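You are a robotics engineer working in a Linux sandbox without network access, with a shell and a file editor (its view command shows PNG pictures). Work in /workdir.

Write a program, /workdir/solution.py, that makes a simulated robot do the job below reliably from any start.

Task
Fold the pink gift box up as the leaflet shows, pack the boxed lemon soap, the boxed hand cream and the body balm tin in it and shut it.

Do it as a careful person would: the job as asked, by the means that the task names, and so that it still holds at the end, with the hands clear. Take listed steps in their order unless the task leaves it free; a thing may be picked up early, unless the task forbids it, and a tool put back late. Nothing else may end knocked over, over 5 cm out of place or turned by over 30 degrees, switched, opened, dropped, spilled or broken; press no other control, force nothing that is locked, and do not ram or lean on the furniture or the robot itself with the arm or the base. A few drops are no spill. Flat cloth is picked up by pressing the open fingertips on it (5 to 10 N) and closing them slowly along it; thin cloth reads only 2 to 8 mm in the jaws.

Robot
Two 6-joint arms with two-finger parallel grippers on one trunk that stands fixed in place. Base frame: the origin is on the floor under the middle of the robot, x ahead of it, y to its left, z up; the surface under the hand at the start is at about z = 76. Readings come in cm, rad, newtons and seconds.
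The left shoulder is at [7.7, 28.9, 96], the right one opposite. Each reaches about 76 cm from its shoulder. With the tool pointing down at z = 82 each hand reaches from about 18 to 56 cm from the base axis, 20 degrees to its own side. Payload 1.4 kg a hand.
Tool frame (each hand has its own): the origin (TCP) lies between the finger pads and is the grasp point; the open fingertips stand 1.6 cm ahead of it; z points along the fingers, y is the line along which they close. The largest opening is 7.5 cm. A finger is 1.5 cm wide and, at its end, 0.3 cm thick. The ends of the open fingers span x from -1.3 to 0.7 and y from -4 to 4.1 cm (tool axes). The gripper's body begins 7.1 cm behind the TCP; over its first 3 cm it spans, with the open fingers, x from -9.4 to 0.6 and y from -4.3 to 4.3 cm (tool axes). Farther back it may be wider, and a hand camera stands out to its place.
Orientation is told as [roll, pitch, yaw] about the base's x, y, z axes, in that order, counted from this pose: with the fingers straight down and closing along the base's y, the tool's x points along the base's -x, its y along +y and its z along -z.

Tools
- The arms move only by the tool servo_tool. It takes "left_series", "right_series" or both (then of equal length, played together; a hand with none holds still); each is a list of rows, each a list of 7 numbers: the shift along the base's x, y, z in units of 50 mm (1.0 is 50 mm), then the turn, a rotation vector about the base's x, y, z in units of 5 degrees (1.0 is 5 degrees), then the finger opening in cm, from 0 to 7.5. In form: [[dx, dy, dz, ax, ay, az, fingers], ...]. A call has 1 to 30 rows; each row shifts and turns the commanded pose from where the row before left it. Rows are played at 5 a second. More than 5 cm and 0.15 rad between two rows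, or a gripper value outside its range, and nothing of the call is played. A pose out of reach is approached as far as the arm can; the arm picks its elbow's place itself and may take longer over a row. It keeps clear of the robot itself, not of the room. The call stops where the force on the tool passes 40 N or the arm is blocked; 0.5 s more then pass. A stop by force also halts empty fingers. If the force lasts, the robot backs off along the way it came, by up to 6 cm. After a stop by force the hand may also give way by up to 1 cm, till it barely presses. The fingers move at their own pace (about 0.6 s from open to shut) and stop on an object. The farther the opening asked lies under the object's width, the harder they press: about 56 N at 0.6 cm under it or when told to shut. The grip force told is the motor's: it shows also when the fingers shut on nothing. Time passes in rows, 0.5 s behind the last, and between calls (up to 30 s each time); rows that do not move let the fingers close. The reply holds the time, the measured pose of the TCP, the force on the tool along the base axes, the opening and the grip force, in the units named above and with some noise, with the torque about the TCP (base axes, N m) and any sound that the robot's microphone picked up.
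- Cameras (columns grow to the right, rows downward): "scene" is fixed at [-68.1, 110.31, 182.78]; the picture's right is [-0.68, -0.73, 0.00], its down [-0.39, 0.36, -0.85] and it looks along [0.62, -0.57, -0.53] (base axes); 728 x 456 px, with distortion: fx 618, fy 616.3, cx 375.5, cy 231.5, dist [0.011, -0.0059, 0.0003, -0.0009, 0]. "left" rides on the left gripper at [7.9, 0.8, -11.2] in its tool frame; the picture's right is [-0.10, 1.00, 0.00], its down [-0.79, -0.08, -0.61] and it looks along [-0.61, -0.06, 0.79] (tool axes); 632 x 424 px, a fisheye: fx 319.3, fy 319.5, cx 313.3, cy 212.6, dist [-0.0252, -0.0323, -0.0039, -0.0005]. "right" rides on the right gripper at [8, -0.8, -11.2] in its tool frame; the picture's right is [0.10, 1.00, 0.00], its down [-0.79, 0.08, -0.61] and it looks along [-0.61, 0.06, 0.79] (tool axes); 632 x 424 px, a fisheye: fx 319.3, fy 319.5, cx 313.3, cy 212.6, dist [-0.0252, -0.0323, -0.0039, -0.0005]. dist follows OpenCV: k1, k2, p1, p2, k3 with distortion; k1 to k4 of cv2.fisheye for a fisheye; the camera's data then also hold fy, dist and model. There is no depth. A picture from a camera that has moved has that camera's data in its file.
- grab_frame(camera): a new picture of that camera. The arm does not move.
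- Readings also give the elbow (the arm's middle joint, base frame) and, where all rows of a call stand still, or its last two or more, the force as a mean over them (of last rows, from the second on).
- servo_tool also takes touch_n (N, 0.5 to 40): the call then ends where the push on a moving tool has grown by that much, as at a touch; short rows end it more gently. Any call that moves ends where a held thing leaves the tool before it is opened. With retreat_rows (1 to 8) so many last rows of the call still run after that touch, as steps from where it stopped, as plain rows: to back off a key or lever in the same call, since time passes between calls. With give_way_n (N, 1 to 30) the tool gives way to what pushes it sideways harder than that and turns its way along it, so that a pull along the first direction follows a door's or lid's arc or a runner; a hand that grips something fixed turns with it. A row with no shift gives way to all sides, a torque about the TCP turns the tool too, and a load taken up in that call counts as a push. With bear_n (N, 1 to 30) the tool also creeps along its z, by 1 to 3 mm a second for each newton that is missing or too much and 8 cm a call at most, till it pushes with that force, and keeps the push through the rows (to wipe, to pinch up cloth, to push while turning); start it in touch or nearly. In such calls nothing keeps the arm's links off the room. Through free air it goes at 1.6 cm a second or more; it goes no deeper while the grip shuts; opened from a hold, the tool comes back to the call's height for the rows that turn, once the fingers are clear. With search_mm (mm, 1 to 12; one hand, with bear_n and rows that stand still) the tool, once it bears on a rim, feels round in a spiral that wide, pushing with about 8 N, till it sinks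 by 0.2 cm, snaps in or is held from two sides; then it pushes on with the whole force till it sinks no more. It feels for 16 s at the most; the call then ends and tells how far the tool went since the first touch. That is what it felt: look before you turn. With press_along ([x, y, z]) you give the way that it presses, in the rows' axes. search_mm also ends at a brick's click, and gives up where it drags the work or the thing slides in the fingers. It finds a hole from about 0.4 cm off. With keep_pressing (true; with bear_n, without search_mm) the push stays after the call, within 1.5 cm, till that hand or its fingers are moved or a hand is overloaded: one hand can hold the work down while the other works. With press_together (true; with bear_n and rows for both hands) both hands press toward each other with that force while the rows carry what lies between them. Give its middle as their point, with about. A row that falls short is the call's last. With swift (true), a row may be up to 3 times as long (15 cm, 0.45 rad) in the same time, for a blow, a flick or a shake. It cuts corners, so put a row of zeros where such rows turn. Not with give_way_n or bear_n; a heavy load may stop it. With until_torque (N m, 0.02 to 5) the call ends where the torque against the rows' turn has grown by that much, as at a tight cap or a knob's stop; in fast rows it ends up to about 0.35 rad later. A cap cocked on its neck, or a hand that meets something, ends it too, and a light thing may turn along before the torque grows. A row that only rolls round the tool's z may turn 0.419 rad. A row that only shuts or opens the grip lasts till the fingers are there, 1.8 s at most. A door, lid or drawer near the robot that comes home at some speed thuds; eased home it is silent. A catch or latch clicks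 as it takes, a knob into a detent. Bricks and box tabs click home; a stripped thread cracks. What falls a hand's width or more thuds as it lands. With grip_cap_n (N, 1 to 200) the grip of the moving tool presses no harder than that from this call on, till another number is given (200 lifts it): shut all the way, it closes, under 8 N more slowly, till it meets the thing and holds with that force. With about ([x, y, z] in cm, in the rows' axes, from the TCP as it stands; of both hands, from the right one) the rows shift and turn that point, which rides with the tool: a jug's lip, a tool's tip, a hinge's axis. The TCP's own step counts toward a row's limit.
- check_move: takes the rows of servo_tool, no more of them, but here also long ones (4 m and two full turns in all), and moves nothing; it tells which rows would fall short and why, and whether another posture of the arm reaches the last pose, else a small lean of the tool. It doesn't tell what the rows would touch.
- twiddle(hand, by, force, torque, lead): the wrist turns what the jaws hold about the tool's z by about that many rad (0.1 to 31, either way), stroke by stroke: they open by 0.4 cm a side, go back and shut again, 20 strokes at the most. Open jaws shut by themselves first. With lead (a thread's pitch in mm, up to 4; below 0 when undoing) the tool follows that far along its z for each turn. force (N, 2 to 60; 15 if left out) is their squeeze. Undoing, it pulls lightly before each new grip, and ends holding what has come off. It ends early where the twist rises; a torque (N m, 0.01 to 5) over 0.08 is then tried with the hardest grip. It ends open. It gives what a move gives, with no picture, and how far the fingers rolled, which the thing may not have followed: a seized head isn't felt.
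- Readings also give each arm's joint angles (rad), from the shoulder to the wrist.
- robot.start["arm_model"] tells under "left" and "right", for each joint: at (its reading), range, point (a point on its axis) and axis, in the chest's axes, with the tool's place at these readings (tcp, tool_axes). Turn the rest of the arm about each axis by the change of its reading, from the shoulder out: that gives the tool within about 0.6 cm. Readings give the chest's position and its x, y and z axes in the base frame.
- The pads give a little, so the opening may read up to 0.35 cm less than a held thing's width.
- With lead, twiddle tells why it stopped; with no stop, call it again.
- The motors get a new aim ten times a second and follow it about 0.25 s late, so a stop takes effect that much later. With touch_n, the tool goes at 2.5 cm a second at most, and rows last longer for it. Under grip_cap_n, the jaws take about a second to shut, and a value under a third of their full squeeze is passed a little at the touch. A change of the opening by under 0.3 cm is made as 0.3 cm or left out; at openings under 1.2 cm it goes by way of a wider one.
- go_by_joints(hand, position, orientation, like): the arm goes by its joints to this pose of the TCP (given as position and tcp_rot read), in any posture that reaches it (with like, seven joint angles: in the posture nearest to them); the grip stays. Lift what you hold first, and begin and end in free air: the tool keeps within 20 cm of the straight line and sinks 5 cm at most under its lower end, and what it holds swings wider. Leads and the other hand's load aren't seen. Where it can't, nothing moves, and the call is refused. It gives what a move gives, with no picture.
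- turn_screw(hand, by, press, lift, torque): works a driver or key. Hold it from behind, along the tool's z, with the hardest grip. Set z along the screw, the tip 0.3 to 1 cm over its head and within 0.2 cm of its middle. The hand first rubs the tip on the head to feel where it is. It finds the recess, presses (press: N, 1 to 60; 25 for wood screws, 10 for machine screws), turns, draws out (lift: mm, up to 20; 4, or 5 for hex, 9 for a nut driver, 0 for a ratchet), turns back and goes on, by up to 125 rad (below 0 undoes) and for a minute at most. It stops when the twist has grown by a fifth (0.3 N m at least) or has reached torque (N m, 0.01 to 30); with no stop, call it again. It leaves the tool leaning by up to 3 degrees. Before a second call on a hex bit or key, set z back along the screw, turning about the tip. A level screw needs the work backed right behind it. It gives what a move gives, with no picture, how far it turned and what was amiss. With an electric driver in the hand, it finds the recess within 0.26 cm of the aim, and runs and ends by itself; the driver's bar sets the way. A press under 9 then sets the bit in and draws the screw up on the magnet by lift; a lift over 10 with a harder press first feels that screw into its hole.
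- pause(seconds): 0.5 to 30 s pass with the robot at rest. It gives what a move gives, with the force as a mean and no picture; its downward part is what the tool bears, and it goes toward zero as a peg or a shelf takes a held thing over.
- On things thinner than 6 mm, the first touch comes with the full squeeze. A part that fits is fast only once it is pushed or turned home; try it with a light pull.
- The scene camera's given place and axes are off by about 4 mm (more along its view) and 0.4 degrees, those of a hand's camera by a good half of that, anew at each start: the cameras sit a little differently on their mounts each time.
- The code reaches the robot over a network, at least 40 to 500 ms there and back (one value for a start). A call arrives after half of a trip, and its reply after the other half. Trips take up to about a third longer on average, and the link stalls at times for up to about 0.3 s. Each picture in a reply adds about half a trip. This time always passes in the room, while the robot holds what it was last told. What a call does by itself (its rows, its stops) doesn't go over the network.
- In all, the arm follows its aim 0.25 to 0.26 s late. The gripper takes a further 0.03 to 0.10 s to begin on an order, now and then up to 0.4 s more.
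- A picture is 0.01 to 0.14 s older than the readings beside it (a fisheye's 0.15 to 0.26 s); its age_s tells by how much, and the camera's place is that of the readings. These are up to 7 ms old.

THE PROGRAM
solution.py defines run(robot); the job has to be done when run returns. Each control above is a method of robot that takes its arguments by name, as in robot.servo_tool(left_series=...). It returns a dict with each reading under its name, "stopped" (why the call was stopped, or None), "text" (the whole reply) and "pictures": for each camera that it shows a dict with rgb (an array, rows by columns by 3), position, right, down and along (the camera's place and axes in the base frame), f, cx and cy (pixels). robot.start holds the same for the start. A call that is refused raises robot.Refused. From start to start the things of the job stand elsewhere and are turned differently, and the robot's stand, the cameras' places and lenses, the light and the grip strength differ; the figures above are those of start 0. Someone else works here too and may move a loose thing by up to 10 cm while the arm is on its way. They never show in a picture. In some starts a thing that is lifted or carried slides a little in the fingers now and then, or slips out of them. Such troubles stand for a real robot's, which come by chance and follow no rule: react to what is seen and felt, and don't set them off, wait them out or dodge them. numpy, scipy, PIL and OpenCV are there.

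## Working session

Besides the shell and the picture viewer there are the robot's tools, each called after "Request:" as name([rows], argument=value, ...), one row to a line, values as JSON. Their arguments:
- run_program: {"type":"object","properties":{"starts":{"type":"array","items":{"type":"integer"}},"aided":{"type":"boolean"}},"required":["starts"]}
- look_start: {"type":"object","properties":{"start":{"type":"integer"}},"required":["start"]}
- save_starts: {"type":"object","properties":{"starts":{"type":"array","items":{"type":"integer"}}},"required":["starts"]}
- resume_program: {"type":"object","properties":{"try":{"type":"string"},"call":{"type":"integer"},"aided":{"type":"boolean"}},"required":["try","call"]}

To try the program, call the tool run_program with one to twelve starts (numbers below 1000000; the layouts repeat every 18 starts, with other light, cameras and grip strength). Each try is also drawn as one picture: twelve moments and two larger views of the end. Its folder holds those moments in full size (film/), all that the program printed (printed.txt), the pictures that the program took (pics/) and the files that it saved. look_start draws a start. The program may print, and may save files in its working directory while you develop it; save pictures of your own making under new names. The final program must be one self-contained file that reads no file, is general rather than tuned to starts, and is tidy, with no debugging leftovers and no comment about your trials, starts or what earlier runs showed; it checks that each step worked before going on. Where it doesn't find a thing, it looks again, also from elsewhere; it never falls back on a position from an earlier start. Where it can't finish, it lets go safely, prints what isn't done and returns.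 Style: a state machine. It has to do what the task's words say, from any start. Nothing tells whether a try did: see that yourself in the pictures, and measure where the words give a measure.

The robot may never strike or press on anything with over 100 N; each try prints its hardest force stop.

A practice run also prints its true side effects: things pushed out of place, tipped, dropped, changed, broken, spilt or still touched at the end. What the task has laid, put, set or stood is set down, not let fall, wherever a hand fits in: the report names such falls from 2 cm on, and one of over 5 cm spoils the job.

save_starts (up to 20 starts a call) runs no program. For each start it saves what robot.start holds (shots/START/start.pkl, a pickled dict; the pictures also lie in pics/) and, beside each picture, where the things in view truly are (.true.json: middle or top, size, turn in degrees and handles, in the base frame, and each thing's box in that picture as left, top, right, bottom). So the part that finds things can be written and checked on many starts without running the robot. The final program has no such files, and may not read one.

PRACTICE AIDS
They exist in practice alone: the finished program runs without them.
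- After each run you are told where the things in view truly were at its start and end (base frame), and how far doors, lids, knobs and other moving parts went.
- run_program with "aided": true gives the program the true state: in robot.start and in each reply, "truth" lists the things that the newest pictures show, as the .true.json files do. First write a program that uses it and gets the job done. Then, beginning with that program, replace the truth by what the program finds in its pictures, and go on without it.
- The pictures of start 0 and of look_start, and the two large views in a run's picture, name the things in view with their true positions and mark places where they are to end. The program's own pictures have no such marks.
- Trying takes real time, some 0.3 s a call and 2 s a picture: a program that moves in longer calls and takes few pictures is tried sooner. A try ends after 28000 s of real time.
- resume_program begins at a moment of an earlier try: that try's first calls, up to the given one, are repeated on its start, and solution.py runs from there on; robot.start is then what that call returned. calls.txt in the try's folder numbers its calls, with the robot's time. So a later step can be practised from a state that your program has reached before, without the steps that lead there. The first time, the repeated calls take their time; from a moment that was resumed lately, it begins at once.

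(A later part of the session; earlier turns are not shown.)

```bash
cd /workdir/dev; cat lib2.py lib3.py lib4.py
```

```text
KQ=np.array([80,80,80,10,10,10.]); Z3=np.zeros(3)
def hand(yaw,lu=0,lv=0):
    """turned by yaw, tipped toward +v by lv, then toward +u by lu (deg)"""
    return ry(-rad(lu))@rx(rad(lv))@rz(rad(yaw))@R_DOWN
class D2(Dev):
    def __init__(s,robot): Dev.__init__(s,robot); s.dq={h:np.zeros(6) for h in HANDS}
    def Rw(s): return rz(s.box[2]-np.pi)
    def P(s,p): return np.r_[s.box[:2],TABLE]+s.Rw()@np.asarray(p,float)
    def now(s,h):
        q=ik(h,*read_pose(s.r,h))[0]; p,R=s.cal.true(h,q,g=grav(h,q)-KQ*(ik(h,*s.cmd[h])[0]-q)); return p+R@TIP,R
    def aim(s,h):
        q=ik(h,*s.cmd[h])[0]-s.dq[h]; p,R=s.cal.true(h,q,g=grav(h,q)-KQ*s.dq[h]); return p+R@TIP,R
    def loc(s,h,off=Z3): p,R=s.now(h); return s.Rw().T@(p+R@off-np.r_[s.box[:2],TABLE])
    def tb(s):
        b=[t for t in s.r['truth'] if t['name']=='pink gift box']
        return np.r_[b[0]['centre'][:2],rad(b[0]['yaw'])] if b else None
    def sync(s):
        t=s.tb()
        if t is not None: s.box=t+[-0.4,0.5,rad(1.0)]
        else: print('no truth')
    def way(s,h,pts,R,off=Z3,g=None,v=1.5,w=0.1,dq=None,M=Z3):
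        """pts: p or (p,F) or (p,F,R) in the work frame; F is what the finger exerts"""
        out=[]; p0,R0=s.aim(h); p0=p0+R0@off; d0=s.dq[h]; g=s.g[h] if g is None else g; x=s.cal.x[h]
        for e in pts:
            e=(e,) if np.ndim(e[0])==0 else e
            p1=s.P(e[0]); F=s.Rw()@(np.asarray(e[1],float) if len(e)>1 else Z3); R1=s.Rw()@(e[2] if len(e)>2 else R)
            _,_,P,Z=fk(h,ik(h,p1-R1@(off+TIP),R1)[0],True); d1=(np.cross(Z,(p1-P)/100)@F+Z@(s.Rw()@M))/KQ if dq is None else dq; a=logr(R1@R0.T)
            n=int(np.ceil(max(np.linalg.norm(p1-p0)/v,np.linalg.norm(a)/w+np.linalg.norm(d1-d0)/0.04,1e-6)))
            g0=g; g1=e[3] if len(e)>3 else g
            for k in range(1,n+1):
                t=k/n; g=g0+(g1-g0)*t; Rk=rv(a*t)@R0; d=d0+(d1-d0)*t; q,m=ik(h,p0+(p1-p0)*t-Rk@(off+TIP),Rk); q=q-x[:6]-x[6:12]*(grav(h,q)-KQ*d)+d
                if m<0 or min((q-LIM[:,0]).min(),(LIM[:,1]-q).min())<0.01: print('REACH',h,e[0],deg(q),m)
                out.append((*fk(h,q),g))
            a,b=fk(h,q),fk(h,q-d); gp=np.linalg.norm(a[0]-b[0]),np.linalg.norm(logr(a[1]@b[1].T))
            if gp[0]>9 or gp[1]>.3: print('REACH gap',h,e[0],np.round(gp,2))
            p0,R0,d0=p1,R1,d1
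        s.dq[h]=d0
        return out
    def tell(s,h,tag,off=Z3):
        d=s.Rw().T@s.now(h)[1][:,2]
        print(tag,h[0],np.round(s.loc(h,off),1),'ln %.0f %.0f'%(deg(np.arctan2(d[0],-d[2])),deg(np.arcsin(d[1]))),'F',np.round(s.Rw().T@s.r[h+'_contact_force']).astype(int),'g %.1f %.0f'%(s.r[h+'_grip_width'],s.r[h+'_gripper_force']),s.ang())
    def do(s,h,pts,R,off=Z3,g=None,v=1.5,tag=None,M=Z3,w=.1,**kw):
        s.play({h:s.way(h,pts,R,np.asarray(off,float),g,v,w,M=M)},**kw)
        if tag is not None: s.tell(h,tag,off)
    def follow(s,h,pts,R,off=Z3,tol=.2,n=3,v=.7,tag=None,g=None):
        off=np.asarray(off,float)
        for i,p in enumerate(list(pts)+[pts[-1]]*n):
            p,Ri=p if len(p)==2 else (p,R)
            if i>=len(pts) and np.linalg.norm(s.loc(h,off)-p)<tol: break
            d=ik(h,*s.cmd[h])[0]-ik(h,*read_pose(s.r,h))[0]; d*=min(1,1/(np.abs(d/rad([5,7,6,13,13,13])).max()+1e-9))
            s.play({h:s.way(h,[p],Ri,off,g,v,dq=d)})
            if tag is not None and tag.endswith('+'): s.tell(h,tag,off)
        if tag is not None and not tag.endswith('+'): s.tell(h,tag+str(i),off)
    def fly(s,h,p,R,g=None,**kw): s.dq[h]=np.zeros(6); return Dev.fly(s,h,p,R,g,**kw)
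    def over(s,h,p,R,off=Z3,g=None): R=s.Rw()@R; s.fly(h,s.P(p)-R@off,R,g)
    def up(s,h,z=12): p=s.loc(h); s.do(h,[[p[0],p[1],z]],s.Rw().T@s.aim(h)[1],v=3)
    def hold(s,h,u,v,R,P=22,z0=8,tag=None):
        if z0: s.over(h,[u,v,z0],R,g=0)
        s.do(h,[[u,v,1.2]]*(z0>0)+[([u,v,.3],[0,0,-P])],R,v=2.5,tag=tag)
    def drag(s,h,x,y,P=6,n=2):
        for i in range(n):
            R=s.Rw().T@s.aim(h)[1]; d=s.Rw().T@np.r_[np.array([x,y])-s.box[:2],0]; p=s.loc(h); f=unit(d)*P*.7-[0,0,P]; p[2]=.3
            if np.linalg.norm(d)<.5: break
            s.do(h,[(p,[0,0,-P]),(p,f),(p+d,f),(p+d,[0,0,-P])],R,v=1); s.sync(); s.tell(h,'drag')
    def ang(s):
        T=s.r['truth']; b=[t for t in T if t['name']=='pink gift box']
        nm=lambda n:''.join({'right':'N','left':'F'}.get(w,w[0]) for w in n[14:].split())
        return ' '.join(sorted(f"{nm(t['name'])}={t['now']:.0f}" for t in T if 'now' in t and abs(t['now'])>=1))+(f" |{b[0]['centre'][0]},{b[0]['centre'][1]},{b[0]['yaw']:.0f},t{b[0]['tilt']:.0f}" if b else '')
UP=np.array([0,0,1.])
def arc(hinge,out,L,a,Fr,Ft,drop=0):
    a=rad(a); er=np.cos(a)*out+np.sin(a)*UP; et=-np.sin(a)*out+np.cos(a)*UP
    return hinge+L*er-drop*UP,Ft*et-Fr*er

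def pinch(B,h,edge,out,yaw,cap=14,P=24,steps=(8,14,20),gap=.7):
    ax=np.cross(out,UP); Rt=lambda t:rv(rad(t)*ax)@hand(yaw); fy=np.sign(Rt(0)[:,1]@out); A=lambda w:np.array([0,-fy*(w/2+.27),0])
    pa=edge+out*(gap-7.77); R=Rt(-2)
    B.over(h,pa+6*UP,R,A(7.5),7.5); B.follow(h,[pa+1.2*UP],R,A(7.5),v=2); B.do(h,[(pa+.27*UP,-6*UP)],R,A(7.5),v=.4,M=-.15*ax)
    pa=B.loc(h,A(7.5)); B.do(h,[(pa,-P*UP)],R,A(7.5),M=-.35*ax)
    B.play({h:[(*B.cmd[h],0.)]*6},grip_cap_n=cap); w=B.r[h+'_grip_width']; B.tell(h,'shut',A(w))
    for t in steps:
        B.do(h,[(B.loc(h,A(w))*[1,1,0]+pa*UP,-P*UP)],Rt(t),A(w),M=.3*ax,w=.03); w=B.r[h+'_grip_width']; B.tell(h,t,A(w))
    B.r=B.robot.pause(seconds=3)
    B.do(h,[pa+.3*UP,pa+6*UP],Rt(t),A(7.5),g=7.5,v=2,tag='off',grip_cap_n=200); B.sync()
def side(B,h,sg,v,a0,th=10):
    R=hand(-90*SIDE[h],-th*sg,-30*SIDE[h]); fy=np.sign(R[0,1]*sg); off=np.array([0.3,3.75*fy,0]); out=np.array([sg,0,0.]); H=np.array([9.15*sg,v,0])
    at=lambda r,z:H+r*out+[0,0,z]
    B.over(h,at(6.,7),R,off,7.5); B.follow(h,[at(6.,.8)],R,off,v=2)
    for a in (25,40,55): B.do(h,[arc(H,out,5.14,a,4,4,1.3)],R,off,v=.7,tag=a)
    B.follow(h,[at(r,3.5) for r in (1,0,-.8)],R,off,tag='f+')
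    B.do(h,[at(2,3.5)],R,off,tag='free'); B.up(h)
def tipat(H,e0,n0,r,a,R):
    a=rad(a); er=np.cos(a)*e0+np.sin(a)*n0; et=-np.sin(a)*e0+np.cos(a)*n0; t=R.T@et
    return H+r*er-(.135+.6*abs(t[0])+.27*abs(t[1]))*et
X=np.array([1.,0,0]); Y=np.array([0,1.,0])
def ear(B,h,su,sv,sig=82,last=165,tag=''):
    c,s_=np.cos(rad(sig)),np.sin(rad(sig)); er=su*c*X+s_*UP; et=-su*s_*X+c*UP; H=np.array([9.15*su,8.35*sv,.13])+2.2*er
    Ra=lambda a:hand(50*sv,np.interp(a,[0,90,160],[25,5,-10] if su<0 else [-10,0,15]),-20*sv)
    if su<0 and sv<0: Ra=lambda a:hand(np.interp(a,[0,90],[-68,-50]),np.interp(a,[0,90,160],[13,3,-10]),np.interp(a,[0,90],[0,15]))
    T=lambda a,r=4.8:(tipat(H,sv*Y,et,r,a,Ra(a)),Ra(a))
    p,R=T(-15); B.over(h,p+6*UP,R,g=0); B.do(h,[p],R,v=2)
    B.follow(h,[T(k) for k in (0,20,45,70,95,120,140,155,last)],R,tag=tag,n=1,v=1)
    B.do(h,[(T(k)[0],Z3,T(k)[1]) for k in np.linspace(last,65,5)],R,tag='free')
    p,R=T(65); B.do(h,[p+7*UP],R,v=2.5)
def grip(B,h,g,n=4,**kw): B.play({h:[(*B.cmd[h],float(g))]*n},**kw)
def wait(B,t): B.r=B.robot.pause(seconds=t)
def turn_ear(B,h,su,sv,last=152,r=4.3,z=3.2):
    H=np.array([9.15*su,8.35*sv,z]); d=lambda e:np.cos(rad(e))*sv*Y-np.sin(rad(e))*su*X
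    Ra=lambda e:hand(-90*su*sv+e*su*sv); T=lambda e:(H+r*d(e),Z3,Ra(e)); e0=0 if su>0 else 32
    p=H+4*d(0)+.8*su*X
    B.over(h,p+6*UP,Ra(e0),g=7.5); B.follow(h,[p],Ra(e0),v=2,tol=.4,n=2)
    B.do(h,[T(e0)],None,g=0,v=.8); grip(B,h,0,2); B.tell(h,'shut')
    B.do(h,[T(e) for e in np.linspace(e0,90,8)[1:]],None)
    B.do(h,[T(e) for e in np.linspace(90,last,7)[1:]],None,tag='end'); wait(B,4)
    B.do(h,[T(e) for e in np.linspace(last,80,7)[1:]],None)
    grip(B,h,3); B.do(h,[T(80)[0]+6*UP],Ra(80),v=2.5,tag='free')
def carry(B,h,su,v,goal):
    R=hand(-90*SIDE[h]); p=np.array([9.15*su,v,3.])
    B.over(h,p+[su,0,6],R,g=7.5); B.follow(h,[p],R,v=2,tol=.4,n=2); grip(B,h,0); B.tell(h,'pinched'); return R,p
def chain(f,b,r=3.6,k=.65):
    """outer face of the inner wall: (inward, up) from the front hinge on the table"""
    d=lambda a:np.array([-np.cos(rad(a)),np.sin(rad(a))])
    return np.array([0,.13])+5.1*d(f)+.7*d(f+min(k*b,45+b/4))+r*d(f+b)-.135*d(f+b+90)
def rollpose(f,b,u,F,w=None,t=50,r=2.8):
    Bp=chain(f,b,r); A=np.array([-.135-2.4*np.cos(rad(f)),2.4])
    if w is None: w=np.linalg.norm(Bp-A); t=deg(np.arctan2(*(Bp-A)[::-1]))
    c=Bp-w/2*np.array([np.cos(rad(t)),np.sin(rad(t))])
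    return (np.array([u,8.65-c[0],c[1]]),np.array([0,-F[0],F[1]]),hand(0,0,-max(t,0)),float(w))
class Count:
    def __init__(s,r,n): s._r=r; s.n=n; s.start=r.start
    def __getattr__(s,k): s.n+=1; return getattr(s._r,k)
def mark(B,name): B.keep(name); print('MARK',name,B.robot.n)
def overfold(B,h,su,a0,P=22):
    sd=SIDE[h]; R=hand(-90*sd,15,-20*sd) if su<0 else hand(-20*sd,0,-15*sd); H=np.array([9.15*su,4*sd,.13]); T=lambda a,r=4:tipat(H,su*X,UP,r,a,R)
    p=T(a0-8,4.2)*[1,1,0]+su*X; B.over(h,p+8*UP,R,g=0); B.do(h,[p+2.5*UP],R)
    B.follow(h,[T(k) for k in np.linspace(a0,135,4)],R,n=0); B.do(h,[(T(146),[-5*su,2*-sd,-P])],R,tag='press',v=.5)
    B.do(h,[T(k) for k in np.linspace(135,75,5)],R,tag='free'); B.up(h,12)
def move_box(B,h,su,v,goal):
    R,p=carry(B,h,su,v,None); B.box=np.array(goal,float); B.follow(h,[p],R,v=1.5,tag='moved'); grip(B,h,4); B.up(h,10); B.sync()
def park(B,h): B.up(h,9.5); B.fly(h,[27,10 if h=='left' else -34,92],hand(0))
def holdb(B,h,v,P=20,u=0): B.hold(h,u,v,hand(-90*SIDE[h],0,-35*SIDE[h]),P,z0=10); B.sync()
def tr(B,name):
    t=[t['now'] for t in B.r['truth'] if t['name']=='pink gift box '+name]; return t[0] if t else 148
def overfold2(B,h,su,a0,target=151,P=21):
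    sd=SIDE[h]; R=hand(-90*sd,15,-20*sd) if su<0 else hand(-20*sd,0,-10*sd); H=np.array([9.15*su,3*sd,.13]); T=lambda a,r=4.4:tipat(H,su*X,UP,r,a,R)
    p=T(a0-10,4.2)*[1,1,0]+su*X; Ru=R if su<0 else hand(-20*sd,14,-10*sd); B.over(h,p+8*UP,Ru,g=0); B.do(h,[p+3.6*UP],R)
    B.follow(h,[T(k) for k in np.linspace(a0,132,4)],R,n=0); F=np.array([9 if su<0 else -6,2*-sd,-P]); B.do(h,[(T(143),F)],R,tag='press',v=.5); o=[]
    for i in range(25):
        d=B.loc(h)-T(0,0)*[1,1,0]-.13*UP; a=deg(np.arctan2(d[2],d[0]*su)); t=tr(B,'right side' if su<0 else 'left side'); o.append(f'{a:.0f}/{t:.0f}/{np.hypot(d[0],d[2]):.1f}')
        if t>=target: break
        B.do(h,[(T(min(t+3,target+2)),F)],R)
    print(*o); B.do(h,[T(k) for k in np.linspace(138,75,5)],R,tag='free'); B.do(h,[T(75)+6*UP],Ru)
def overfold3(B,h,su,a0,P=15):
    sd=SIDE[h]; R=hand(-90*sd,15,-20*sd) if su<0 else hand(-20*sd,0,-10*sd); H=np.array([9.15*su,3*sd,.13]); T=lambda a,r=4.4:tipat(H,su*X,UP,r,a,R)
    p=T(a0-10,4.2)*[1,1,0]+su*X; Ru=R if su<0 else hand(-20*sd,14,-10*sd); B.over(h,p+8*UP,Ru,g=0); B.do(h,[p+3*UP],R)
    B.follow(h,[T(k) for k in np.linspace(a0,132,4)],R,n=0); F=np.array([6 if su<0 else -5,2*-sd,-P]); B.do(h,[(T(143),F)],R,tag='press',v=.5); wait(B,6); B.tell(h,'dwell')
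    B.do(h,[T(k) for k in np.linspace(138,75,5)],R,tag='free'); B.do(h,[T(75)+6*UP],Ru)
def dirv(a): return np.array([0,np.cos(rad(a)),np.sin(rad(a))])
def iwpt(f,b,r,u=0,k=.55): return np.array([u,8.65,.135])+5.1*dirv(f)+.7*dirv(f+min(k*b,45+b/4))+r*dirv(f+b)
def fork(f,b,u,zA=3.6,r=3.,Mb=22,Mf=20):
    A=np.array([u,8.65,.135])+zA*dirv(f)+.2*dirv(f-90); Bp=iwpt(f,b,r,u)+.135*dirv(f+b-90); 
    if Bp[2]<A[2]: A=np.array([u,8.65,.135])+(Bp[2]-.135)*dirv(f)+.2*dirv(f-90); zA=Bp[2]-.135
    d=Bp-A; w=np.linalg.norm(d); t=deg(np.arctan2(d[2],-d[1]))
    Fb=Mb/(r+.4)*dirv(f+b+90); Fa=max(0,Mf-np.cross(Bp-[u,8.65,.135],Fb)[0])/zA*dirv(f+90); c=(A+Bp)/2
    return c,Fa+Fb,hand(0,0,-t),float(w),(np.cross(A-c,Fa)+np.cross(Bp-c,Fb))/100
def track(B,h,c,F,R,w,M=Z3,tag=None,gain=.6,v=.5):
    b=getattr(B,'bias',Z3); B.do(h,[(c+b,F,R,w)],None,M=M,v=v,w=.06); e=c-B.loc(h); B.bias=b+gain*e*[0,1,1]
    if tag is not None: print(tag,'e',np.round(e[1:],1),'t%.0f/%.0f'%(deg(np.arcsin(R[1,2])),deg(np.arcsin((B.Rw().T@B.now(h)[1])[1,2]))),'w%.1f/%.1f'%(w,B.r[h+'_grip_width']),' '.join(x for x in B.ang().split() if 'be=' not in x))
def prefold(B,h,u=-3,w=3.5):
    R=hand(0,0,-35); A=np.array([0,w/2,0])*np.sign(R[1,1]); holdb(B,'right',-2); B.over(h,[u,21,5],R,A,w)
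    B.follow(h,[[u,20.4,.45]],R,A,v=2)
    B.do(h,[([u,19.6,.25],[0,0,-1]),([u,18.6,.25],[0,-3,0])],R,A,v=.5,tag='under')
    E=lambda f,d:(iwpt(f,14,4.93,u)-d*dirv(55),2.2*dirv(f+97)-1.5*dirv(f+7))
    B.do(h,[E(10,1.3),E(22,1.6),E(34,2.1),E(42,2.4)],R,A,v=.7,tag='raised')
    T=lambda f,b,F=Z3:(iwpt(f,b,2.5,u),F,hand(0,0,f+b-90),0.)
    B.do(h,[T(42,14,2*dirv(140))],R,v=.3); grip(B,h,0,2); B.tell(h,'pinched'); M=np.array([.22,0,0])
    B.do(h,[T(55,18),T(66,22)],None,M=M,tag='66'); wait(B,3)
    B.do(h,[T(50,42),T(30,72,-2*UP),T(10,102,-6*UP)],None,M=M,tag='102'); wait(B,4)
    B.do(h,[T(20,82),T(33,58)],None); grip(B,h,5); B.do(h,[iwpt(33,58,7.5,u)],hand(0,0,-10),tag='free')
def approach(B,h,u,f0=30,w=7.5):
    R=hand(0,0,-48); A=np.array([0,w/2,0])*np.sign(R[1,1]); Q=lambda f,r,F=0:(np.array([u,8.65,.135])+r*dirv(f)+.2*dirv(f-90),F*dirv(f+90))
    B.do(h,[([u,17,9],Z3,hand(0,0,-25),w),([u,16.5,4],Z3,hand(0,0,-42),w)],R,A,v=2); B.follow(h,[Q(f0-12,6.2)[0]],R,A,v=1.5,n=1)
    B.do(h,[Q(f0-10,4.4)],R,A,v=.7,tag='in')
    R=hand(0,0,-54); B.do(h,[Q(f0+10,4.2,2.5),Q(55,4,4.5),Q(70,3.8,5.5)],R,A,v=.6,tag='70')
    for f in (80,86,88): B.follow(h,[Q(f,3.6)[0]],R,A,n=0,tag='f%d'%f)
```

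```bash
cd /workdir/dev; cat lib5.py geo.py plan.py e31.py; cat mk.sh pr.sh blob.py mock.py util.py
```

```text
def lidf(b,l):
    e=rad(b+l); c=np.array([0,-np.cos(e),np.sin(e)]); n=np.array([0,np.sin(e),np.cos(e)])
    return np.array([0,-8.65-5.11*np.cos(rad(b)),.135+5.11*np.sin(rad(b))]),c,n
def wingpose(su,w,b,l,tau=0,r=3.2,s=13.2):
    o,c,n=lidf(b,l); d=su*np.cos(rad(w))*X+np.sin(rad(w))*n; t=rad(tau); z=-(c*np.cos(t)+d*np.sin(t)); x=-(d*np.cos(t)-c*np.sin(t))
    return o+8.7*su*X+s*c+r*d,np.array([x,np.cross(z,x),z]).T
def flappose(b,l,f,u=2,r=2.3,tau=-25):
    o,c,n=lidf(b,l); d=np.cos(rad(f))*c+np.sin(rad(f))*n; z=-d; x=-X; R=np.array([x,np.cross(z,x),z]).T
    return o+16.27*c+r*d+u*X,R@ry(rad(tau))
PW=np.array([-9.15,4,2.8]); EDGE=np.array([0,8.78,0]); RW=hand(-90,0,-27)
def tilted(t,p): return EDGE+rx(-rad(t))@(p-EDGE)
def both(B,A,C,**kw):
    n=max(len(A),len(C)); pick=lambda P:[P[int(np.ceil(k*len(P)/n))-1] for k in range(1,n+1)]
    B.play({'left':pick(A),'right':pick(C)},**kw)
def take_side(B):
    h='left'; B.over(h,PW+6*UP,RW,g=4); B.follow(h,[PW],RW,v=2,tol=.3,n=2); grip(B,h,0); B.tell(h,'side')
def shift(B,goal,t=0,P=12):
    h='left'; p,R=tilted(t,PW),rx(-rad(t))@RW; B.do(h,[p],R); B.box=np.array([goal[0],goal[1],rad(180+goal[2])]); B.do(h,[p],R); B.follow(h,[p],R,v=1.5,n=1,tag='moved')
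    tb=[x for x in B.r['truth'] if x['name']=='pink gift box']
    if tb:
        B.sync(); B.box[:2]-=(B.Rw()@tilted(t,Z3))[:2]
    B.t=t
    if P and not t: B.do(h,[(B.loc(h),-P*UP)],RW)
def raise_lid(B):
    L,h='left','right'; T=lambda t:(tilted(t,PW),Z3,rx(-rad(t))@RW); M=np.array([-.07,0,0])
    def Q(t,b,l,gap,F=0,ln=45):
        o,c,n=lidf(b,l); return tilted(t,o+16*c-gap*n),F*n,hand(-75,15,ln)
    B.fly(h,B.P([0,-38,9]),B.Rw()@hand(-75,15,30),g=0)
    B.do(L,[T(t) for t in (10,20,27)],None,M=M,tag='tilt')
    B.do(h,[Q(27,-3,-2,5)],None,v=2,tag='under')
    both(B,B.way(L,[T(18),T(9),(PW,-12*UP,RW)],None,w=.05),B.way(h,[Q(18,15,8,1.5,1),Q(9,35,12,.5,1),Q(0,52,12,.3,1)],None)); B.tell(h,'half')
    B.do(h,[Q(0,70,10,.3,1,40),Q(0,90,14,.3,1,40)],None,tag='90'); wait(B,4)
    B.do(h,[Q(0,70,10,.3,0,40),Q(0,50,4,3,0,40)],None,tag='free')
    B.do(h,[B.loc(h)+[0,-4,6]],hand(-75,15,30))
def ear_again(B,h,su,sv,e0=80,last=110,r=4.3,z=3.2):
    H=np.array([9.15*su,8.35*sv,z]); d=lambda e:np.cos(rad(e))*sv*Y-np.sin(rad(e))*su*X
    Ra=lambda e:hand(-90*su*sv+e*su*sv); T=lambda e:(H+r*d(e),Z3,Ra(e))
    B.over(h,T(e0)[0]+6*UP,Ra(e0),g=4); B.follow(h,[T(e0)[0]],Ra(e0),v=2,n=1); grip(B,h,0)
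    B.do(h,[T(e) for e in np.linspace(e0,last,7)[1:]],None,tag='end'); wait(B,4)
    B.do(h,[T(e) for e in np.linspace(last,97,5)[1:]],None); grip(B,h,3); B.do(h,[T(97)[0]+6*UP],Ra(97),v=2.5,tag='free')
def wing(B,su,b,l,last=158,b1=None,tau=5):
    h='right'; T=rx(-rad(B.t)); o,c,n=lidf(b,l); b1=b1 or b
    def W(w): p,R=wingpose(su,w,np.interp(w,[0,60],[b,b1]),l,tau,3.7); return tilted(B.t,p),Z3,T@R
    p,_,R=W(0); c=-R[:,2]; B.over(h,p+8*c,R,g=7.5); B.do(h,[p+3*c],R,v=2); B.follow(h,[p],R,v=1,tol=.3,n=2); B.snap(h); grip(B,h,0); B.tell(h,'wing')
    M=T@(su*.18*np.cross(X,n))
    B.do(h,[W(w) for w in np.linspace(0,90,7)[1:]],None,M=M,tag='90')
    B.do(h,[W(w) for w in np.linspace(90,last,6)[1:]],None,M=M,tag='end'); wait(B,4); B.snap(h); B.tell(h,'dwell'); b1=b
    B.do(h,[W(w) for w in np.linspace(last,95,6)[1:]],None,tag='back'); grip(B,h,3); p,_,R=W(95); B.do(h,[p-10*R[:,2]],R,v=2.5,tag='free')
def flap(B,b,l,last=108):
    h='right'; o,c,n=lidf(b,l); W=lambda b,l,f:(lambda p,R:(p,Z3,R))(*flappose(b,l,f))
    p,_,R=W(b,l,0); B.over(h,p-6*R[:,2],R,g=7.5); B.follow(h,[p],R,v=1,tol=.3,n=2); grip(B,h,0); B.tell(h,'flap')
    B.do(h,[W(b+(24-b)*t,l+(5-l)*t,last*t) for t in np.linspace(0,1,9)[1:]],None,M=np.array([-.15,0,0]),tag='end'); wait(B,4)
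    B.do(h,[W(24+(b+3-24)*t,5+(l-5)*t,last+(55-last)*t) for t in np.linspace(0,1,7)[1:]],None,tag='back'); grip(B,h,5)
    p,_,R=W(b+3,l,55); B.do(h,[p-6*R[:,2]],R,tag='free')
def high(B,u=0,v=-24,z=31): B.over('right',[u,v,z],hand(60,0,35))
def both(half): return np.array(half+[(-u,v) for u,v in half[::-1]],float)
# name: (parent, a point of the crease, direction away from it, outline), all on the flat blank
PANELS={'base':(None,(0,0),(0,0),both([(9.15,-8.65),(9.15,8.65)])),
 'fw':('base',(0,8.65),(0,1),both([(8.9,8.65),(8.9,13.75)])),
 'wt':('fw',(0,13.75),(0,1),both([(8.8,13.75),(8.8,14.45)])),
 'iw':('wt',(0,14.45),(0,1),both([(8.63,14.45),(8.63,19.38)])),
 'bw':('base',(0,-8.65),(0,-1),both([(8.9,-13.76),(8.9,-8.65)])),
 'l':('bw',(0,-13.76),(0,-1),both([(8.7,-30.03),(8.7,-13.76)])),
 'lf':('l',(0,-30.03),(0,-1),both([(7.03,-34.3),(8.24,-30.03)]))}
for n,su in (('F',1),('N',-1)):
    PANELS[n+'s']=('base',(9.15*su,0),(su,0),np.array([(9.15,-8.3),(14.29,-8.3),(14.29,8.3),(9.15,8.3)])*[su,1])
    for m,sv in (('f',1),('b',-1)):
        PANELS[n+m+'e']=(n+'s',(0,8.35*sv),(0,sv),np.array([(9.5,8.35),(14.12,8.35),(14.12,12.2),(13.1,14.28),(9.5,14.28)])*[su,sv])
    PANELS[n+'lw']=('l',(8.7*su,0),(su,0),np.array([(8.7,-14.3),(10.33,-15.15),(11.85,-16.87),(13,-19.2),(13,-27.78),(8.7,-29.43)])*[su,1])
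def frames(ang):
    out={'base':(np.eye(3),np.array([0,0,.135]))}
    for n,(par,p,d,_) in PANELS.items():
        if par:
            R=rv(rad(ang.get(n,0))*np.array([d[1],-d[0],0])); p=np.array([*p,0.]); R0,t0=out[par]; out[n]=(R0@R,t0+R0@(p-R@p))
    return out
def grid(poly,step=.4):
    lo,hi=poly.min(0),poly.max(0); G=np.stack(np.meshgrid(np.arange(lo[0],hi[0],step),np.arange(lo[1],hi[1],step)),-1).reshape(-1,2)
    G=[g for g in G if cv2.pointPolygonTest(poly.astype(np.float32),(float(g[0]),float(g[1])),False)>0]
    for a,b in zip(poly,np.roll(poly,-1,0)): G+=list(np.linspace(a,b,int(np.linalg.norm(b-a)/step)+2))
    return np.c_[G,np.zeros(len(G))]
GRID={n:grid(v[3]) for n,v in PANELS.items()}
def hand_dist(P,w):
    """signed distances of points (tool axes, from the fingertips) to fingers, body and camera"""
    x,y,b=P[...,0],np.abs(P[...,1])-w/2,-P[...,2]
    def d(*t): t=np.array(t); return np.linalg.norm(np.maximum(t,0),axis=0)+np.minimum(t.max(0),0)
    fin=np.minimum(d(np.maximum(-b,b-3),np.maximum(x-.67-.06*b,(-.54-.73*b-x)/1.24),np.maximum(-y,y-.27-.13*b)),
                   d(np.maximum(3-b,b-8),np.maximum(x-1,np.maximum((-2.73-1.7*(b-3)-x)/1.97,-9.2-x)),np.maximum(-y,np.maximum((y-.66-.42*(b-3))/1.08,y-2.3))))
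    body=np.minimum(d(np.maximum(7.6-b,b-10.8),np.maximum(x-.7,-9.4-x),np.abs(P[...,1])-4.4),d(np.maximum(10-b,b-22),np.hypot(x+4.4,P[...,1])-3.3))
    cam=d(np.maximum(11.3-b,b-17),np.maximum(x-10.8,-x),np.abs(P[...,1])-2.6)
    return fin,body,cam
def clear(ang,p,R,w,skip=('base',)):
    F=frames(ang); o=[]
    for n in PANELS:
        if n in skip: continue
        D=hand_dist((GRID[n]@F[n][0].T+F[n][1]-p)@R,w); k=int(np.argmin([d.min() for d in D])); o.append((round(float(D[k].min())-.135,1),n,'fbc'[k]))
    return sorted(o)[:3]
def _skin(w):
    G=np.mgrid[-10:11.5:.7,-6.3:6.4:.7,-22:.5:.7].reshape(3,-1).T; D=np.array(hand_dist(G,w)); k=np.abs(D.min(0))<.3; return G[k],D.argmin(0)[k]
SKIN={}
def hands_gap(a,b):
    """a, b: (tip, R, opening)"""
    w=round(a[2]); P,part=SKIN.get(w) or SKIN.setdefault(w,_skin(w)); D=np.array(hand_dist((P@a[1].T+a[0]-b[0])@b[1],b[2])); j,i=np.unravel_index(D.argmin(),D.shape)
    return round(float(D.min()),1),'fbc'[part[i]]+'fbc'[j]
CG={n:grid(v[3],1.3) for n,v in PANELS.items()}
HULL=np.array([(x,y,-b) for b,xs,ys in ((0,(-.5,.7),(-4,4)),(3,(-2.8,.9),(-4.4,4.4)),(7,(-9.3,1),(-6,6)),(10.8,(-9.4,.7),(-4.4,4.4)),(11.3,(6,10.8),(-2.6,2.6)),(17,(-7.7,3,10.8),(-2.6,2.6))) for x in xs for y in ys])
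def seg_dist(P,a,b):
    t=np.clip((P-a)@(b-a)/((b-a)@(b-a)),0,1); return np.linalg.norm(P-a-t[:,None]*(b-a),axis=1)
def world_cloud(B,h):
    F=frames(B.A); P=np.vstack([CG[n]@F[n][0].T+F[n][1] for n in PANELS if n!='base']); t=getattr(B,'t',0)
    P=(EDGE+(P-EDGE)@rx(-rad(t)).T)@B.Rw().T+np.r_[B.box[:2],TABLE]
    o='left' if h=='right' else 'right'; p,R=B.aim(o); S=SKIN.get(0) or SKIN.setdefault(0,_skin(0)); q=ik(o,p-R@TIP,R)[0]; J=fk(o,q,True)[2]
    ball=np.vstack([np.eye(3),-np.eye(3)])*3.5
    arm=np.vstack([np.linspace(J[2],J[3],8),np.linspace(J[3],J[4],3)])
    plate=np.array([(x,y,z) for x,z in ((16.4,80),(16.4,85),(13,85),(9,85)) for y in np.arange(-42,43,2.)])
    return np.vstack([P,S[0][::12]@R.T+p,(arm[:,None]+ball).reshape(-1,3),plate])
def room(h,q,w,cloud):
    p,R,J,_=fk(h,q,True); tip=p+R@TIP
    return min(np.min(hand_dist((cloud-tip)@R,w)),seg_dist(cloud,J[2],J[3]).min()-3.5,seg_dist(cloud,J[3],J[4]).min()-4,(HULL@R.T+tip)[:,2].min()-TABLE,
        min(seg_dist(HULL@R.T+tip,J[0]-[0,0,12],J[1]).min()-6,seg_dist(HULL@R.T+tip,J[1],J[2]).min()-4))
def route(B,h,p,R,g=None):
    cloud=world_cloud(B,h); w=max(B.g[h],g or 0); a,Ra=B.aim(h); q0=ik(h,a-Ra@TIP,Ra)[0]; q1,m=ik(h,p-R@TIP,R)
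    if m<.02: print('REACH',h,p,deg(q1),m); raise RuntimeError('reach')
    r0,r1=room(h,q0,w,cloud),room(h,q1,w,cloud); rng=np.random.default_rng(0); sc=np.array([35,35,30,22,20,8])
    def ok(a,b):
        n=int(np.abs((b-a)*sc).sum()/2)+2
        for t in rng.permutation(np.linspace(0,1,n)):
            q=a+t*(b-a); need=min(2.,r0-.3+.1*np.abs((q-q0)*sc).sum(),r1-.3+.1*np.abs((q-q1)*sc).sum())
            if room(h,q,w,cloud)<need: return False
        return True
    Q=[q0,q1]
    if not ok(q0,q1):
        for k in range(1500):
            n=1+(k>60)*(k%2); s=min(.12+k*.003,.6); V=[np.clip(q0+(q1-q0)*t+rng.normal(0,s,6),LIM[:,0]+.15,LIM[:,1]-.15) for t in np.sort(rng.random(n))]; Q=[q0,*V,q1]
            if all(ok(a,b) for a,b in zip(Q,Q[1:])): print('via',k,round(r0,1),round(r1,1)); break
        else: raise RuntimeError('no route')
    x=B.cal.x[h]; g=B.g[h] if g is None else g; out=[]
    for a,b in zip(Q,Q[1:]):
        n=int(max(np.abs((b-a)*sc).sum()/4,np.abs(b-a).max()/.14))+1
        out+=[(*fk(h,q-x[:6]-x[6:12]*grav(h,q)),g) for q in np.linspace(a,b,n+1)[1:]]
    B.dq[h]=np.zeros(6); B.play({h:out})
def over2(s,h,p,R,off=Z3,g=None): R=s.Rw()@R; route(s,h,s.P(p)-R@off,R,g)
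def lidnow(B):
    T={t['name'][14:]:t['now'] for t in B.r['truth']+(B.log[-1]['truth'] or []) if 'now' in t}; b,l=T.get('back wall',39),T.get('lid',0); B.A.update(bw=b,l=l); return b,l
def run(robot):
    B=D2(Count(robot,393)); B.restore(BLOB); h='left'; D2.over=over2; B.t=0
    B.A=dict(Fs=89,Ns=89,Ffe=90,Nfe=90,Fbe=87,Nbe=87,fw=90,wt=84,iw=96,bw=38)
    route(B,'right',np.array([36,-46,97.]),hand(40,20,10))
    shift(B,[33,1,-25],15); B.snap('left'); b,l=lidnow(B); print(b,l)
    wing(B,-1,b,l); B.A['Nlw']=90; mark(B,'s10'); B.snap('left'); b,l=lidnow(B); print(b,l)
    wing(B,1,b,l,b1=48); B.A['Flw']=90; mark(B,'s11'); B.snap('left'); route(B,'right',np.array([36,-46,97.]),hand(0,20,10))
    shift(B,[33,-2,-3]); B.snap('left'); b,l=lidnow(B); print(b,l); flap(B,b,l); mark(B,'s12'); B.snap('left'); B.save()
#!/bin/bash
cd /workdir/dev; cat "$@" > ../solution.py; python3 -m py_compile ../solution.py && echo built
#!/bin/bash
cut -c1-170 $(ls -d /workdir/runs/* | tail -1)/printed.txt | sed 's/Ffe=9. //; s/Nfe=9. //; s/fw=9. //; s/iw=9. //; s/wt=8. //; s/[FN]s=[89]. //g; s/[FN]be=[89]. //g' | head -${1:-30}
import sys,glob,base64
d=glob.glob(f'/workdir/runs/{int(sys.argv[1]):03d}_*')[0]; n=sys.argv[2] if len(sys.argv)>2 else 'state'
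open('/workdir/dev/blob_.py','w').write(f"BLOB={base64.b64encode(open(f'{d}/{n}.pkl','rb').read())!r}\n")
"""dry run of a resumed experiment: perfect arm, checks row limits and reach"""
import sys,runpy,pickle,base64,os,numpy as np
from scipy.spatial.transform import Rotation as Rot
os.chdir('/tmp'); G=runpy.run_path('/workdir/solution.py'); G=G['run'].__globals__
rv=G['rv']; rad=G['rad']; cv2=G['cv2']; exec(open('/workdir/dev/geo.py').read())
class M:
    class Refused(Exception): pass
    def __init__(s):
        d=pickle.loads(base64.b64decode(G['BLOB'])); s.c=dict(d['cmd']); s.g=dict(d['g']); s.n=0; s.start=s.rep()
    def rep(s):
        r={'stopped':None,'text':'time','time':0,'truth':[],'pictures':{}}
        for h,(p,R) in s.c.items():
            r[h+'_position']=list(p); r[h+'_tcp_rot']=list(Rot.from_matrix(R@G['R_DOWN']).as_euler('xyz')); r[h+'_contact_force']=np.zeros(3); r[h+'_grip_width']=s.g[h]; r[h+'_gripper_force']=0; r[h+'_moment']=np.zeros(3)
            r[h+'_joint angles']=list(np.insert(G['ik'](h,p,R)[0],2,0))
        return r
    def servo_tool(s,**k):
        s.n+=1
        for h in ('left','right'):
            for row in k.get(h+'_series',[]):
                row=np.array(row); assert np.linalg.norm(row[:3])<=1.0001 and np.linalg.norm(row[3:6])*5<=8.6,row
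                p,R=s.c[h]; s.c[h]=(p+5*row[:3],Rot.from_rotvec(np.radians(5*row[3:6])).as_matrix()@R); s.g[h]=row[6]
                q,m=G['ik'](h,*s.c[h])
                if m<0.005: print('!!MOCK reach',s.n,h,s.c[h][0],np.degrees(q),m,file=sys.stderr)
        B=sys._getframe(1).f_locals.get('s')
        try:
            g=hands_gap(*[(*B.aim(h),B.g[h]) for h in ('left','right')])
            if g[0]<.6: print('!!MOCK hands',s.n,g,file=sys.stderr)
        except AttributeError: pass
        return s.rep()
    def check_move(s,**k): return {'text':'ok'}
    def pause(s,seconds): return s.rep()
    def grab_frame(s,camera): return {'pictures':{camera:None},'truth':[]}
m=M(); so=sys.stdout; sys.stdout=open('/tmp/mock.out','w')
try: G['run'](m)
finally: sys.stdout.flush(); sys.stdout=so; os.system('grep REACH /tmp/mock.out | head -5')
print('mock ok',m.n,'calls')
from lib0 import *
import json,glob,os
def box_pose(truth):
    T={t['name']:t for t in truth}; b=T['pink gift box']; return np.array(b['centre']),rad(b['yaw'])
def lastrun(): return sorted(glob.glob('/workdir/runs/*'))[-1]
def load(n):
    d=glob.glob(f'/workdir/runs/{n:03d}_*')[0]; return pickle.load(open(d+'/log.pkl','rb'))
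def tile(ims,cols,path='/tmp/a.png',scale=1):
    ims=[cv2.resize(i,None,fx=scale,fy=scale,interpolation=cv2.INTER_AREA if scale<1 else cv2.INTER_CUBIC) for i in ims]
    h=max(i.shape[0] for i in ims); w=max(i.shape[1] for i in ims); rows=-(-len(ims)//cols)
    o=np.zeros((rows*h,cols*w,3),np.uint8)
    for k,i in enumerate(ims): o[k//cols*h:k//cols*h+i.shape[0],k%cols*w:k%cols*w+i.shape[1]]=i
    cv2.imwrite(path,o[...,::-1])
exec(open('/workdir/dev/lib1.py').read())
def dev_state(n,name='state'):
    import base64
    d=glob.glob(f'/workdir/runs/{n:03d}_*')[0]; B=Dev.__new__(Dev); B.restore(base64.b64encode(open(f'{d}/{name}.pkl','rb').read())); return B
def tip_from_pic(B,e,box=None):
    h=e['name']; box=B.box if box is None else box; q=B.cal.q_of(h,e['pic']); p,R=B.cal.cam(h,q); Rb=rz(box[2]); c=np.r_[box[:2],TABLE]
    F=fit_flat(e['pic'],Rb.T@(p-c),Rb.T@R,(12,8,5,3,3)); x=B.cal.x[h]
    Rt=F[1]@(rv(x[15:18])@B.cal.mount[h][1]).T; pt=F[0]-Rt@(B.cal.mount[h][0]+x[12:15])
    p2,R2=B.cal.true(h,q)
    return pt+Rt@TIP,Rt,Rb.T@(p2+R2@TIP-c),Rb.T@R2,F[2:4]
```

Request:
resume_program(try="048_start5", call=393, aided=true)

```text
start 5: the program ran to its end; ended at 964 s after 48 calls; force stops 0; side effects: gb box right side is still touched; picture: runs/050_start5/film.png
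truly, at the start (base frame, cm): pink gift box middle [35.7, -5.3, 76.1], turned -178.0 degrees; boxed lemon soap middle [58.9, 0.0, 78.3], turned -98.0 degrees; pink gift box inside top [35.7, -5.4, 76.3], turned -178.0 degrees; boxed hand cream middle [56.5, -13.8, 78.3], turned -98.0 degrees; body balm tin middle [54.4, -26.2, 78.2], turned -100.0 degrees; pink gift box right front ear middle [23.5, 5.5, 76.1], turned to -0.0 degrees (shut 90.0, open 0.0); pink gift box back wall middle [36.2, -16.5, 76.1], turned to -0.0 degrees (shut 90.0, open 0.0); pink gift box lid middle [36.6, -27.2, 76.1], turned to 0.0 degrees (shut 90.0, open 0.0); pink gift box front wall middle [35.2, 6.0, 76.1], turned to -0.0 degrees (shut 90.0, open 0.0); pink gift box wall top middle [35.1, 8.8, 76.1], turned to -0.0 degrees (shut 90.0, open 0.0); pink gift box right side middle [24.0, -5.8, 76.1], turned to 0.0 degrees (shut 90.0, open 0.0); pink gift box right lid wing middle [26.0, -28.0, 76.1], turned to 0.0 degrees (shut 90.0, open 0.0); pink gift box right back ear middle [24.5, -16.9, 76.1], turned to 0.0 degrees (shut 90.0, open 0.0); pink gift box inner wall middle [35.0, 11.7, 76.1], turned to -0.0 degrees (shut 90.0, open 0.0); pink gift box left lid wing middle [47.3, -27.0, 76.1], turned to 0.0 degrees (shut 90.0, open 0.0); pink gift box left back ear middle [47.9, -15.9, 76.1], turned to 0.0 degrees (shut 90.0, open 0.0)
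truly, at the end (base frame, cm): pink gift box middle [33.8, -2.5, 76.1], turned 177.0 degrees; boxed lemon soap middle [58.9, 0.0, 78.3], turned -98.0 degrees; pink gift box inside top [33.7, -2.7, 76.3], turned 177.0 degrees; boxed hand cream middle [56.5, -13.8, 78.3], turned -98.0 degrees; body balm tin middle [54.4, -26.2, 78.2], turned -100.0 degrees; pink gift box right side middle [24.6, -2.0, 78.7], turned to 90.1 degrees (shut 90.0, open 0.0); pink gift box lid flap middle [32.5, -27.4, 91.9], turned to 55.1 degrees (shut 90.0, open 0.0); pink gift box inner wall middle [34.2, 5.4, 78.8], turned to 95.4 degrees (shut 90.0, open 0.0); pink gift box wall top middle [34.2, 5.8, 81.3], turned to 83.7 degrees (shut 90.0, open 0.0); pink gift box front wall middle [34.2, 6.2, 78.7], turned to 89.5 degrees (shut 90.0, open 0.0); pink gift box right back ear middle [27.0, -10.7, 78.7], turned to 86.4 degrees (shut 90.0, open 0.0); pink gift box lid middle [32.8, -21.3, 84.6], turned to 0.0 degrees (shut 90.0, open 0.0); pink gift box right lid wing middle [24.1, -19.9, 86.4], turned to 90.0 degrees (shut 90.0, open 0.0); pink gift box left lid wing middle [41.5, -20.8, 86.4], turned to 90.9 degrees (shut 90.0, open 0.0); pink gift box back wall middle [33.2, -13.1, 77.8], turned to 39.7 degrees (shut 90.0, open 0.0); pink gift box left side middle [42.9, -3.0, 78.7], turned to 88.9 degrees (shut 90.0, open 0.0)
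truly, parts that move: pink gift box right front ear turns from 90 (shut) to 0 (open) degrees: -0 at the start, -0 to 89.8 on the way, 89.6 at the end; pink gift box back wall turns from 90 (shut) to 0 (open) degrees: -0 at the start, -0 to 47.1 on the way, 39.7 at the end; pink gift box lid turns from 90 (shut) to 0 (open) degrees: 0 at the start, -2.9 to 1.4 on the way, 0 at the end; pink gift box front wall turns from 90 (shut) to 0 (open) degrees: -0 at the start, -0 to 89.5 on the way, 89.5 at the end; pink gift box wall top turns from 90 (shut) to 0 (open) degrees: -0 at the start, -0 to 84 on the way, 83.7 at the end; pink gift box right side turns from 90 (shut) to 0 (open) degrees: 0 at the start, 0 to 91 on the way, 90.1 at the end; pink gift box right lid wing turns from 90 (shut) to 0 (open) degrees: 0 at the start, -1.1 to 154 on the way, 90 at the end; pink gift box right back ear turns from 90 (shut) to 0 (open) degrees: 0 at the start, 0 to 87.8 on the way, 86.4 at the end
 wt=84 |33.5,0.9,154,t16
37.8 -0.4
via 25 16.7 3.2
wing r [-12.4 -19.2  19.1] ln 6 38 F [-1  0  2] g 0.2 57 Ffe=90 Fs=89 Nbe=86 Nlw=-1 Ns=90 bw=36 fw=90 iw=95 lf=1 wt=84 |33.5,0.9,154,t16
90 r [ -8.7 -16.   21.6] ln -0 32 F [-1 -1 -2] g 0.2 57 Ffe=90 Fs=89 Nbe=86 Nlw=87 Ns=89 bw=36 fw=90 iw=95 lf=1 wt=84 |33.4,0.6,153,t16
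end r [ -5.1 -18.   20.3] ln -7 35 F [-1  1  1] g 0.2 56 Ffe=90 Nbe=86 Nlw=154 Ns=89 bw=37 fw=90 iw=95 lf=-10 wt=84 |33.2,0.4,153,t16
dwell r [ -5.1 -18.   20.3] ln -7 35 F [0 0 1] g 0.2 57 Ffe=90 Nbe=86 Nlw=154 Ns=89 bw=37 fw=90 iw=95 lf=-10 wt=84 |33.2,0.4,153,t16
back r [ -8.4 -16.   21.5] ln -1 32 F [ 1  0 -2] g 0.2 57 Fs=89 Nbe=86 Nlw=94 Ns=89 bw=37 fw=90 iw=95 lf=-1 wt=84 |33.4,0.7,153,t15
free r [ -8.2 -21.5  29.7] ln -1 31 F [ 0  0 -2] g 3.0 0 Fbe=85 Fs=89 Nbe=86 Nlw=90 Ns=89 bw=37 fw=90 iw=95 lf=-1 wt=84 |33.4,0.7,153,t15
MARK s10 412
36.6 0.3
via 1 4.7 6.7
wing r [ 12.4 -19.3  19. ] ln -7 38 F [1 0 0] g 0.2 57 Ffe=90 Nbe=86 Nfe=90 Ns=89 bw=39 fw=90 iw=95 l=-3 lf=-1 wt=84 |33.4,0.7,154,t15
90 r [  9.  -12.8  22.9] ln -0 21 F [1 1 1] g 0.2 57 Fbe=86 Ffe=90 Flw=89 Nbe=87 Nfe=90 Ns=90 fw=90 iw=95 l=1 lf=-1 wt=84 |33.5,0.7,155,t16
end r [  5.4 -14.9  22.1] ln 6 25 F [1 2 3] g 0.2 57 Ffe=90 Flw=155 Nbe=88 Nfe=90 Nlw=90 Ns=91 fw=90 iw=95 l=1 lf=-16 wt=84 |33.7,0.9,155,t15
dwell r [  5.4 -14.9  22.1] ln 6 25 F [ 0 -1  1] g 0.2 57 Ffe=90 Flw=155 Nbe=88 Nfe=90 Nlw=90 Ns=91 fw=90 iw=95 l=1 lf=-16 wt=84 |33.7,0.9,155,t15
back r [  8.5 -16.4  21.5] ln 1 32 F [-2  0 -2] g 0.2 57 Fbe=85 Flw=96 Nbe=86 Nlw=90 Ns=90 bw=38 fw=90 iw=95 lf=-5 wt=84 |33.6,0.8,154,t15
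free r [  8.5 -22.   29.5] ln 0 31 F [-1  1 -1] g 3.0 0 Fbe=85 Flw=91 Fs=89 Nbe=86 Ns=90 bw=38 fw=90 iw=95 lf=-5 wt=84 |33.5,0.8,154,t15
MARK s11 425
moved1 l [-9.   3.9  2.8] ln -0 -27 F [1 0 3] g 0.2 57 Fbe=85 Flw=91 Fs=89 Nbe=86 Nlw=90 Ns=90 bw=38 fw=90 iw=95 lf=-5 wt=84 |33.6,-2.6,176,t0
37.6 -0.3
flap r [  1.7 -27.5  14.6] ln 38 46 F [-1  0 -1] g 0.2 57 Fbe=85 Flw=91 Fs=89 Nbe=86 Nlw=90 Ns=90 bw=38 fw=90 iw=95 lf=-1 wt=84 |33.6,-2.6,176,t0
end r [  2.1 -25.8  12.1] ln 34 -41 F [-2 -1  0] g 0.2 57 Fbe=85 Flw=91 Fs=89 Nbe=85 Nlw=90 Ns=90 bw=28 fw=90 iw=95 lf=108 wt=84 |33.8,-2.5,177,t0
back r [  2.1 -24.8  16.5] ln 24 -5 F [-1  1 -1] g 0.2 57 Fbe=85 Flw=91 Fs=89 Nbe=86 Nlw=90 Ns=90 bw=40 fw=90 iw=95 lf=55 wt=84 |33.8,-2.5,177,t0
free r [ -0.6 -24.3  21.5] ln 23 -4 F [-2 -2 -2] g 5.0 0 Fbe=85 Flw=91 Fs=89 Nbe=86 Nlw=90 Ns=90 bw=40 fw=90 iw=95 lf=55 wt=84 |33.8,-2.5,177,t0
MARK s12 440
```

View /workdir/runs/050_start5/film.png

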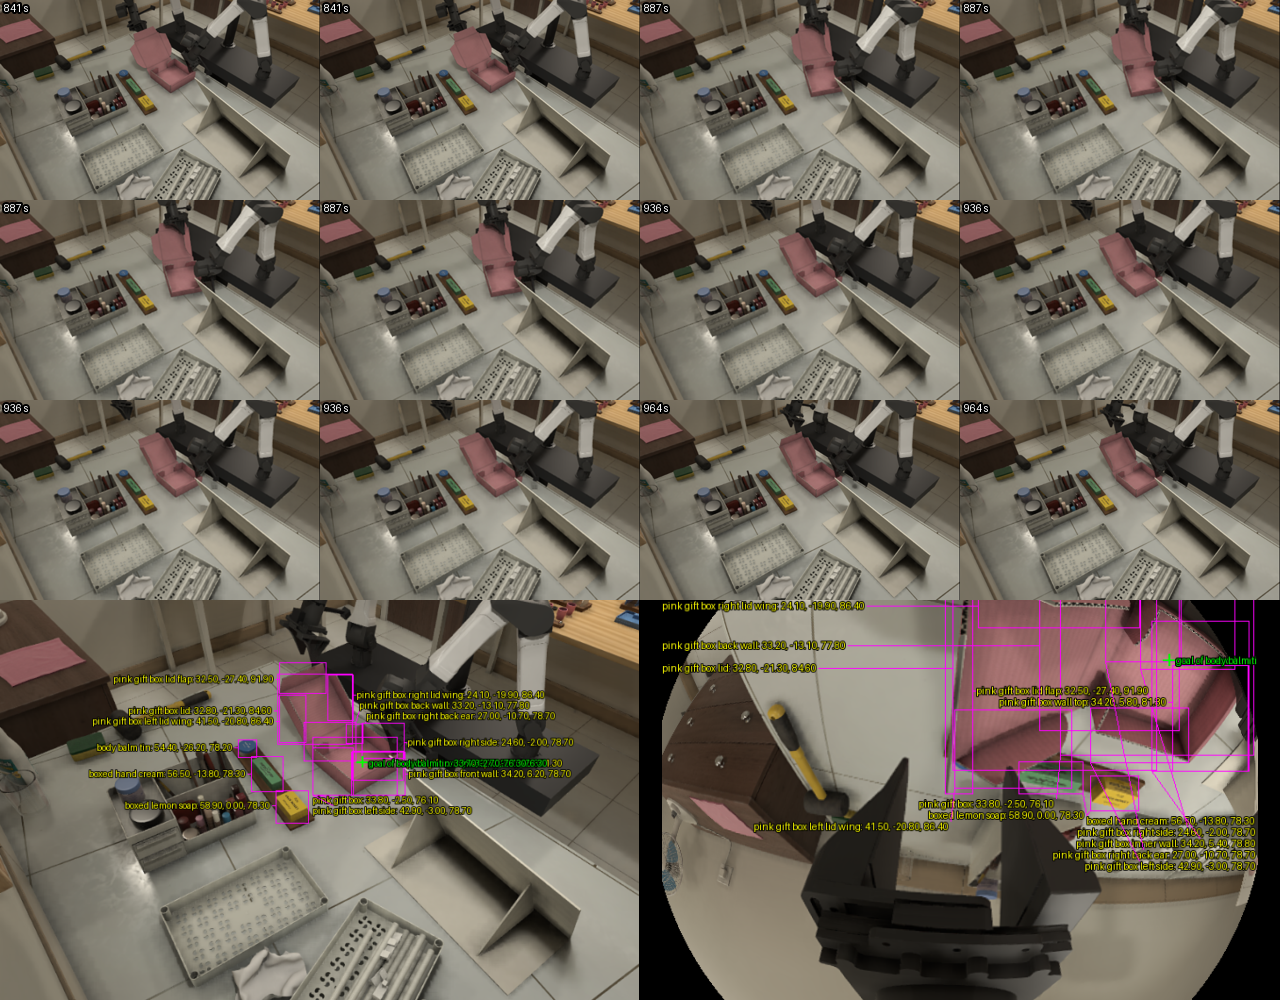

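```bash
cd /workdir; ls runs/050_start5 runs/050_start5/film
```

```text
runs/050_start5:
calls.txt
film
film.png
log.pkl
pics
printed.txt
s10.pkl
s11.pkl
s12.pkl
solution.py
trace.pkl

runs/050_start5/film:
00_841s.png
01_841s.png
02_887s.png
03_887s.png
04_887s.png
05_887s.png
06_936s.png
07_936s.png
08_936s.png
09_936s.png
10_964s.png
11_964s.png
```

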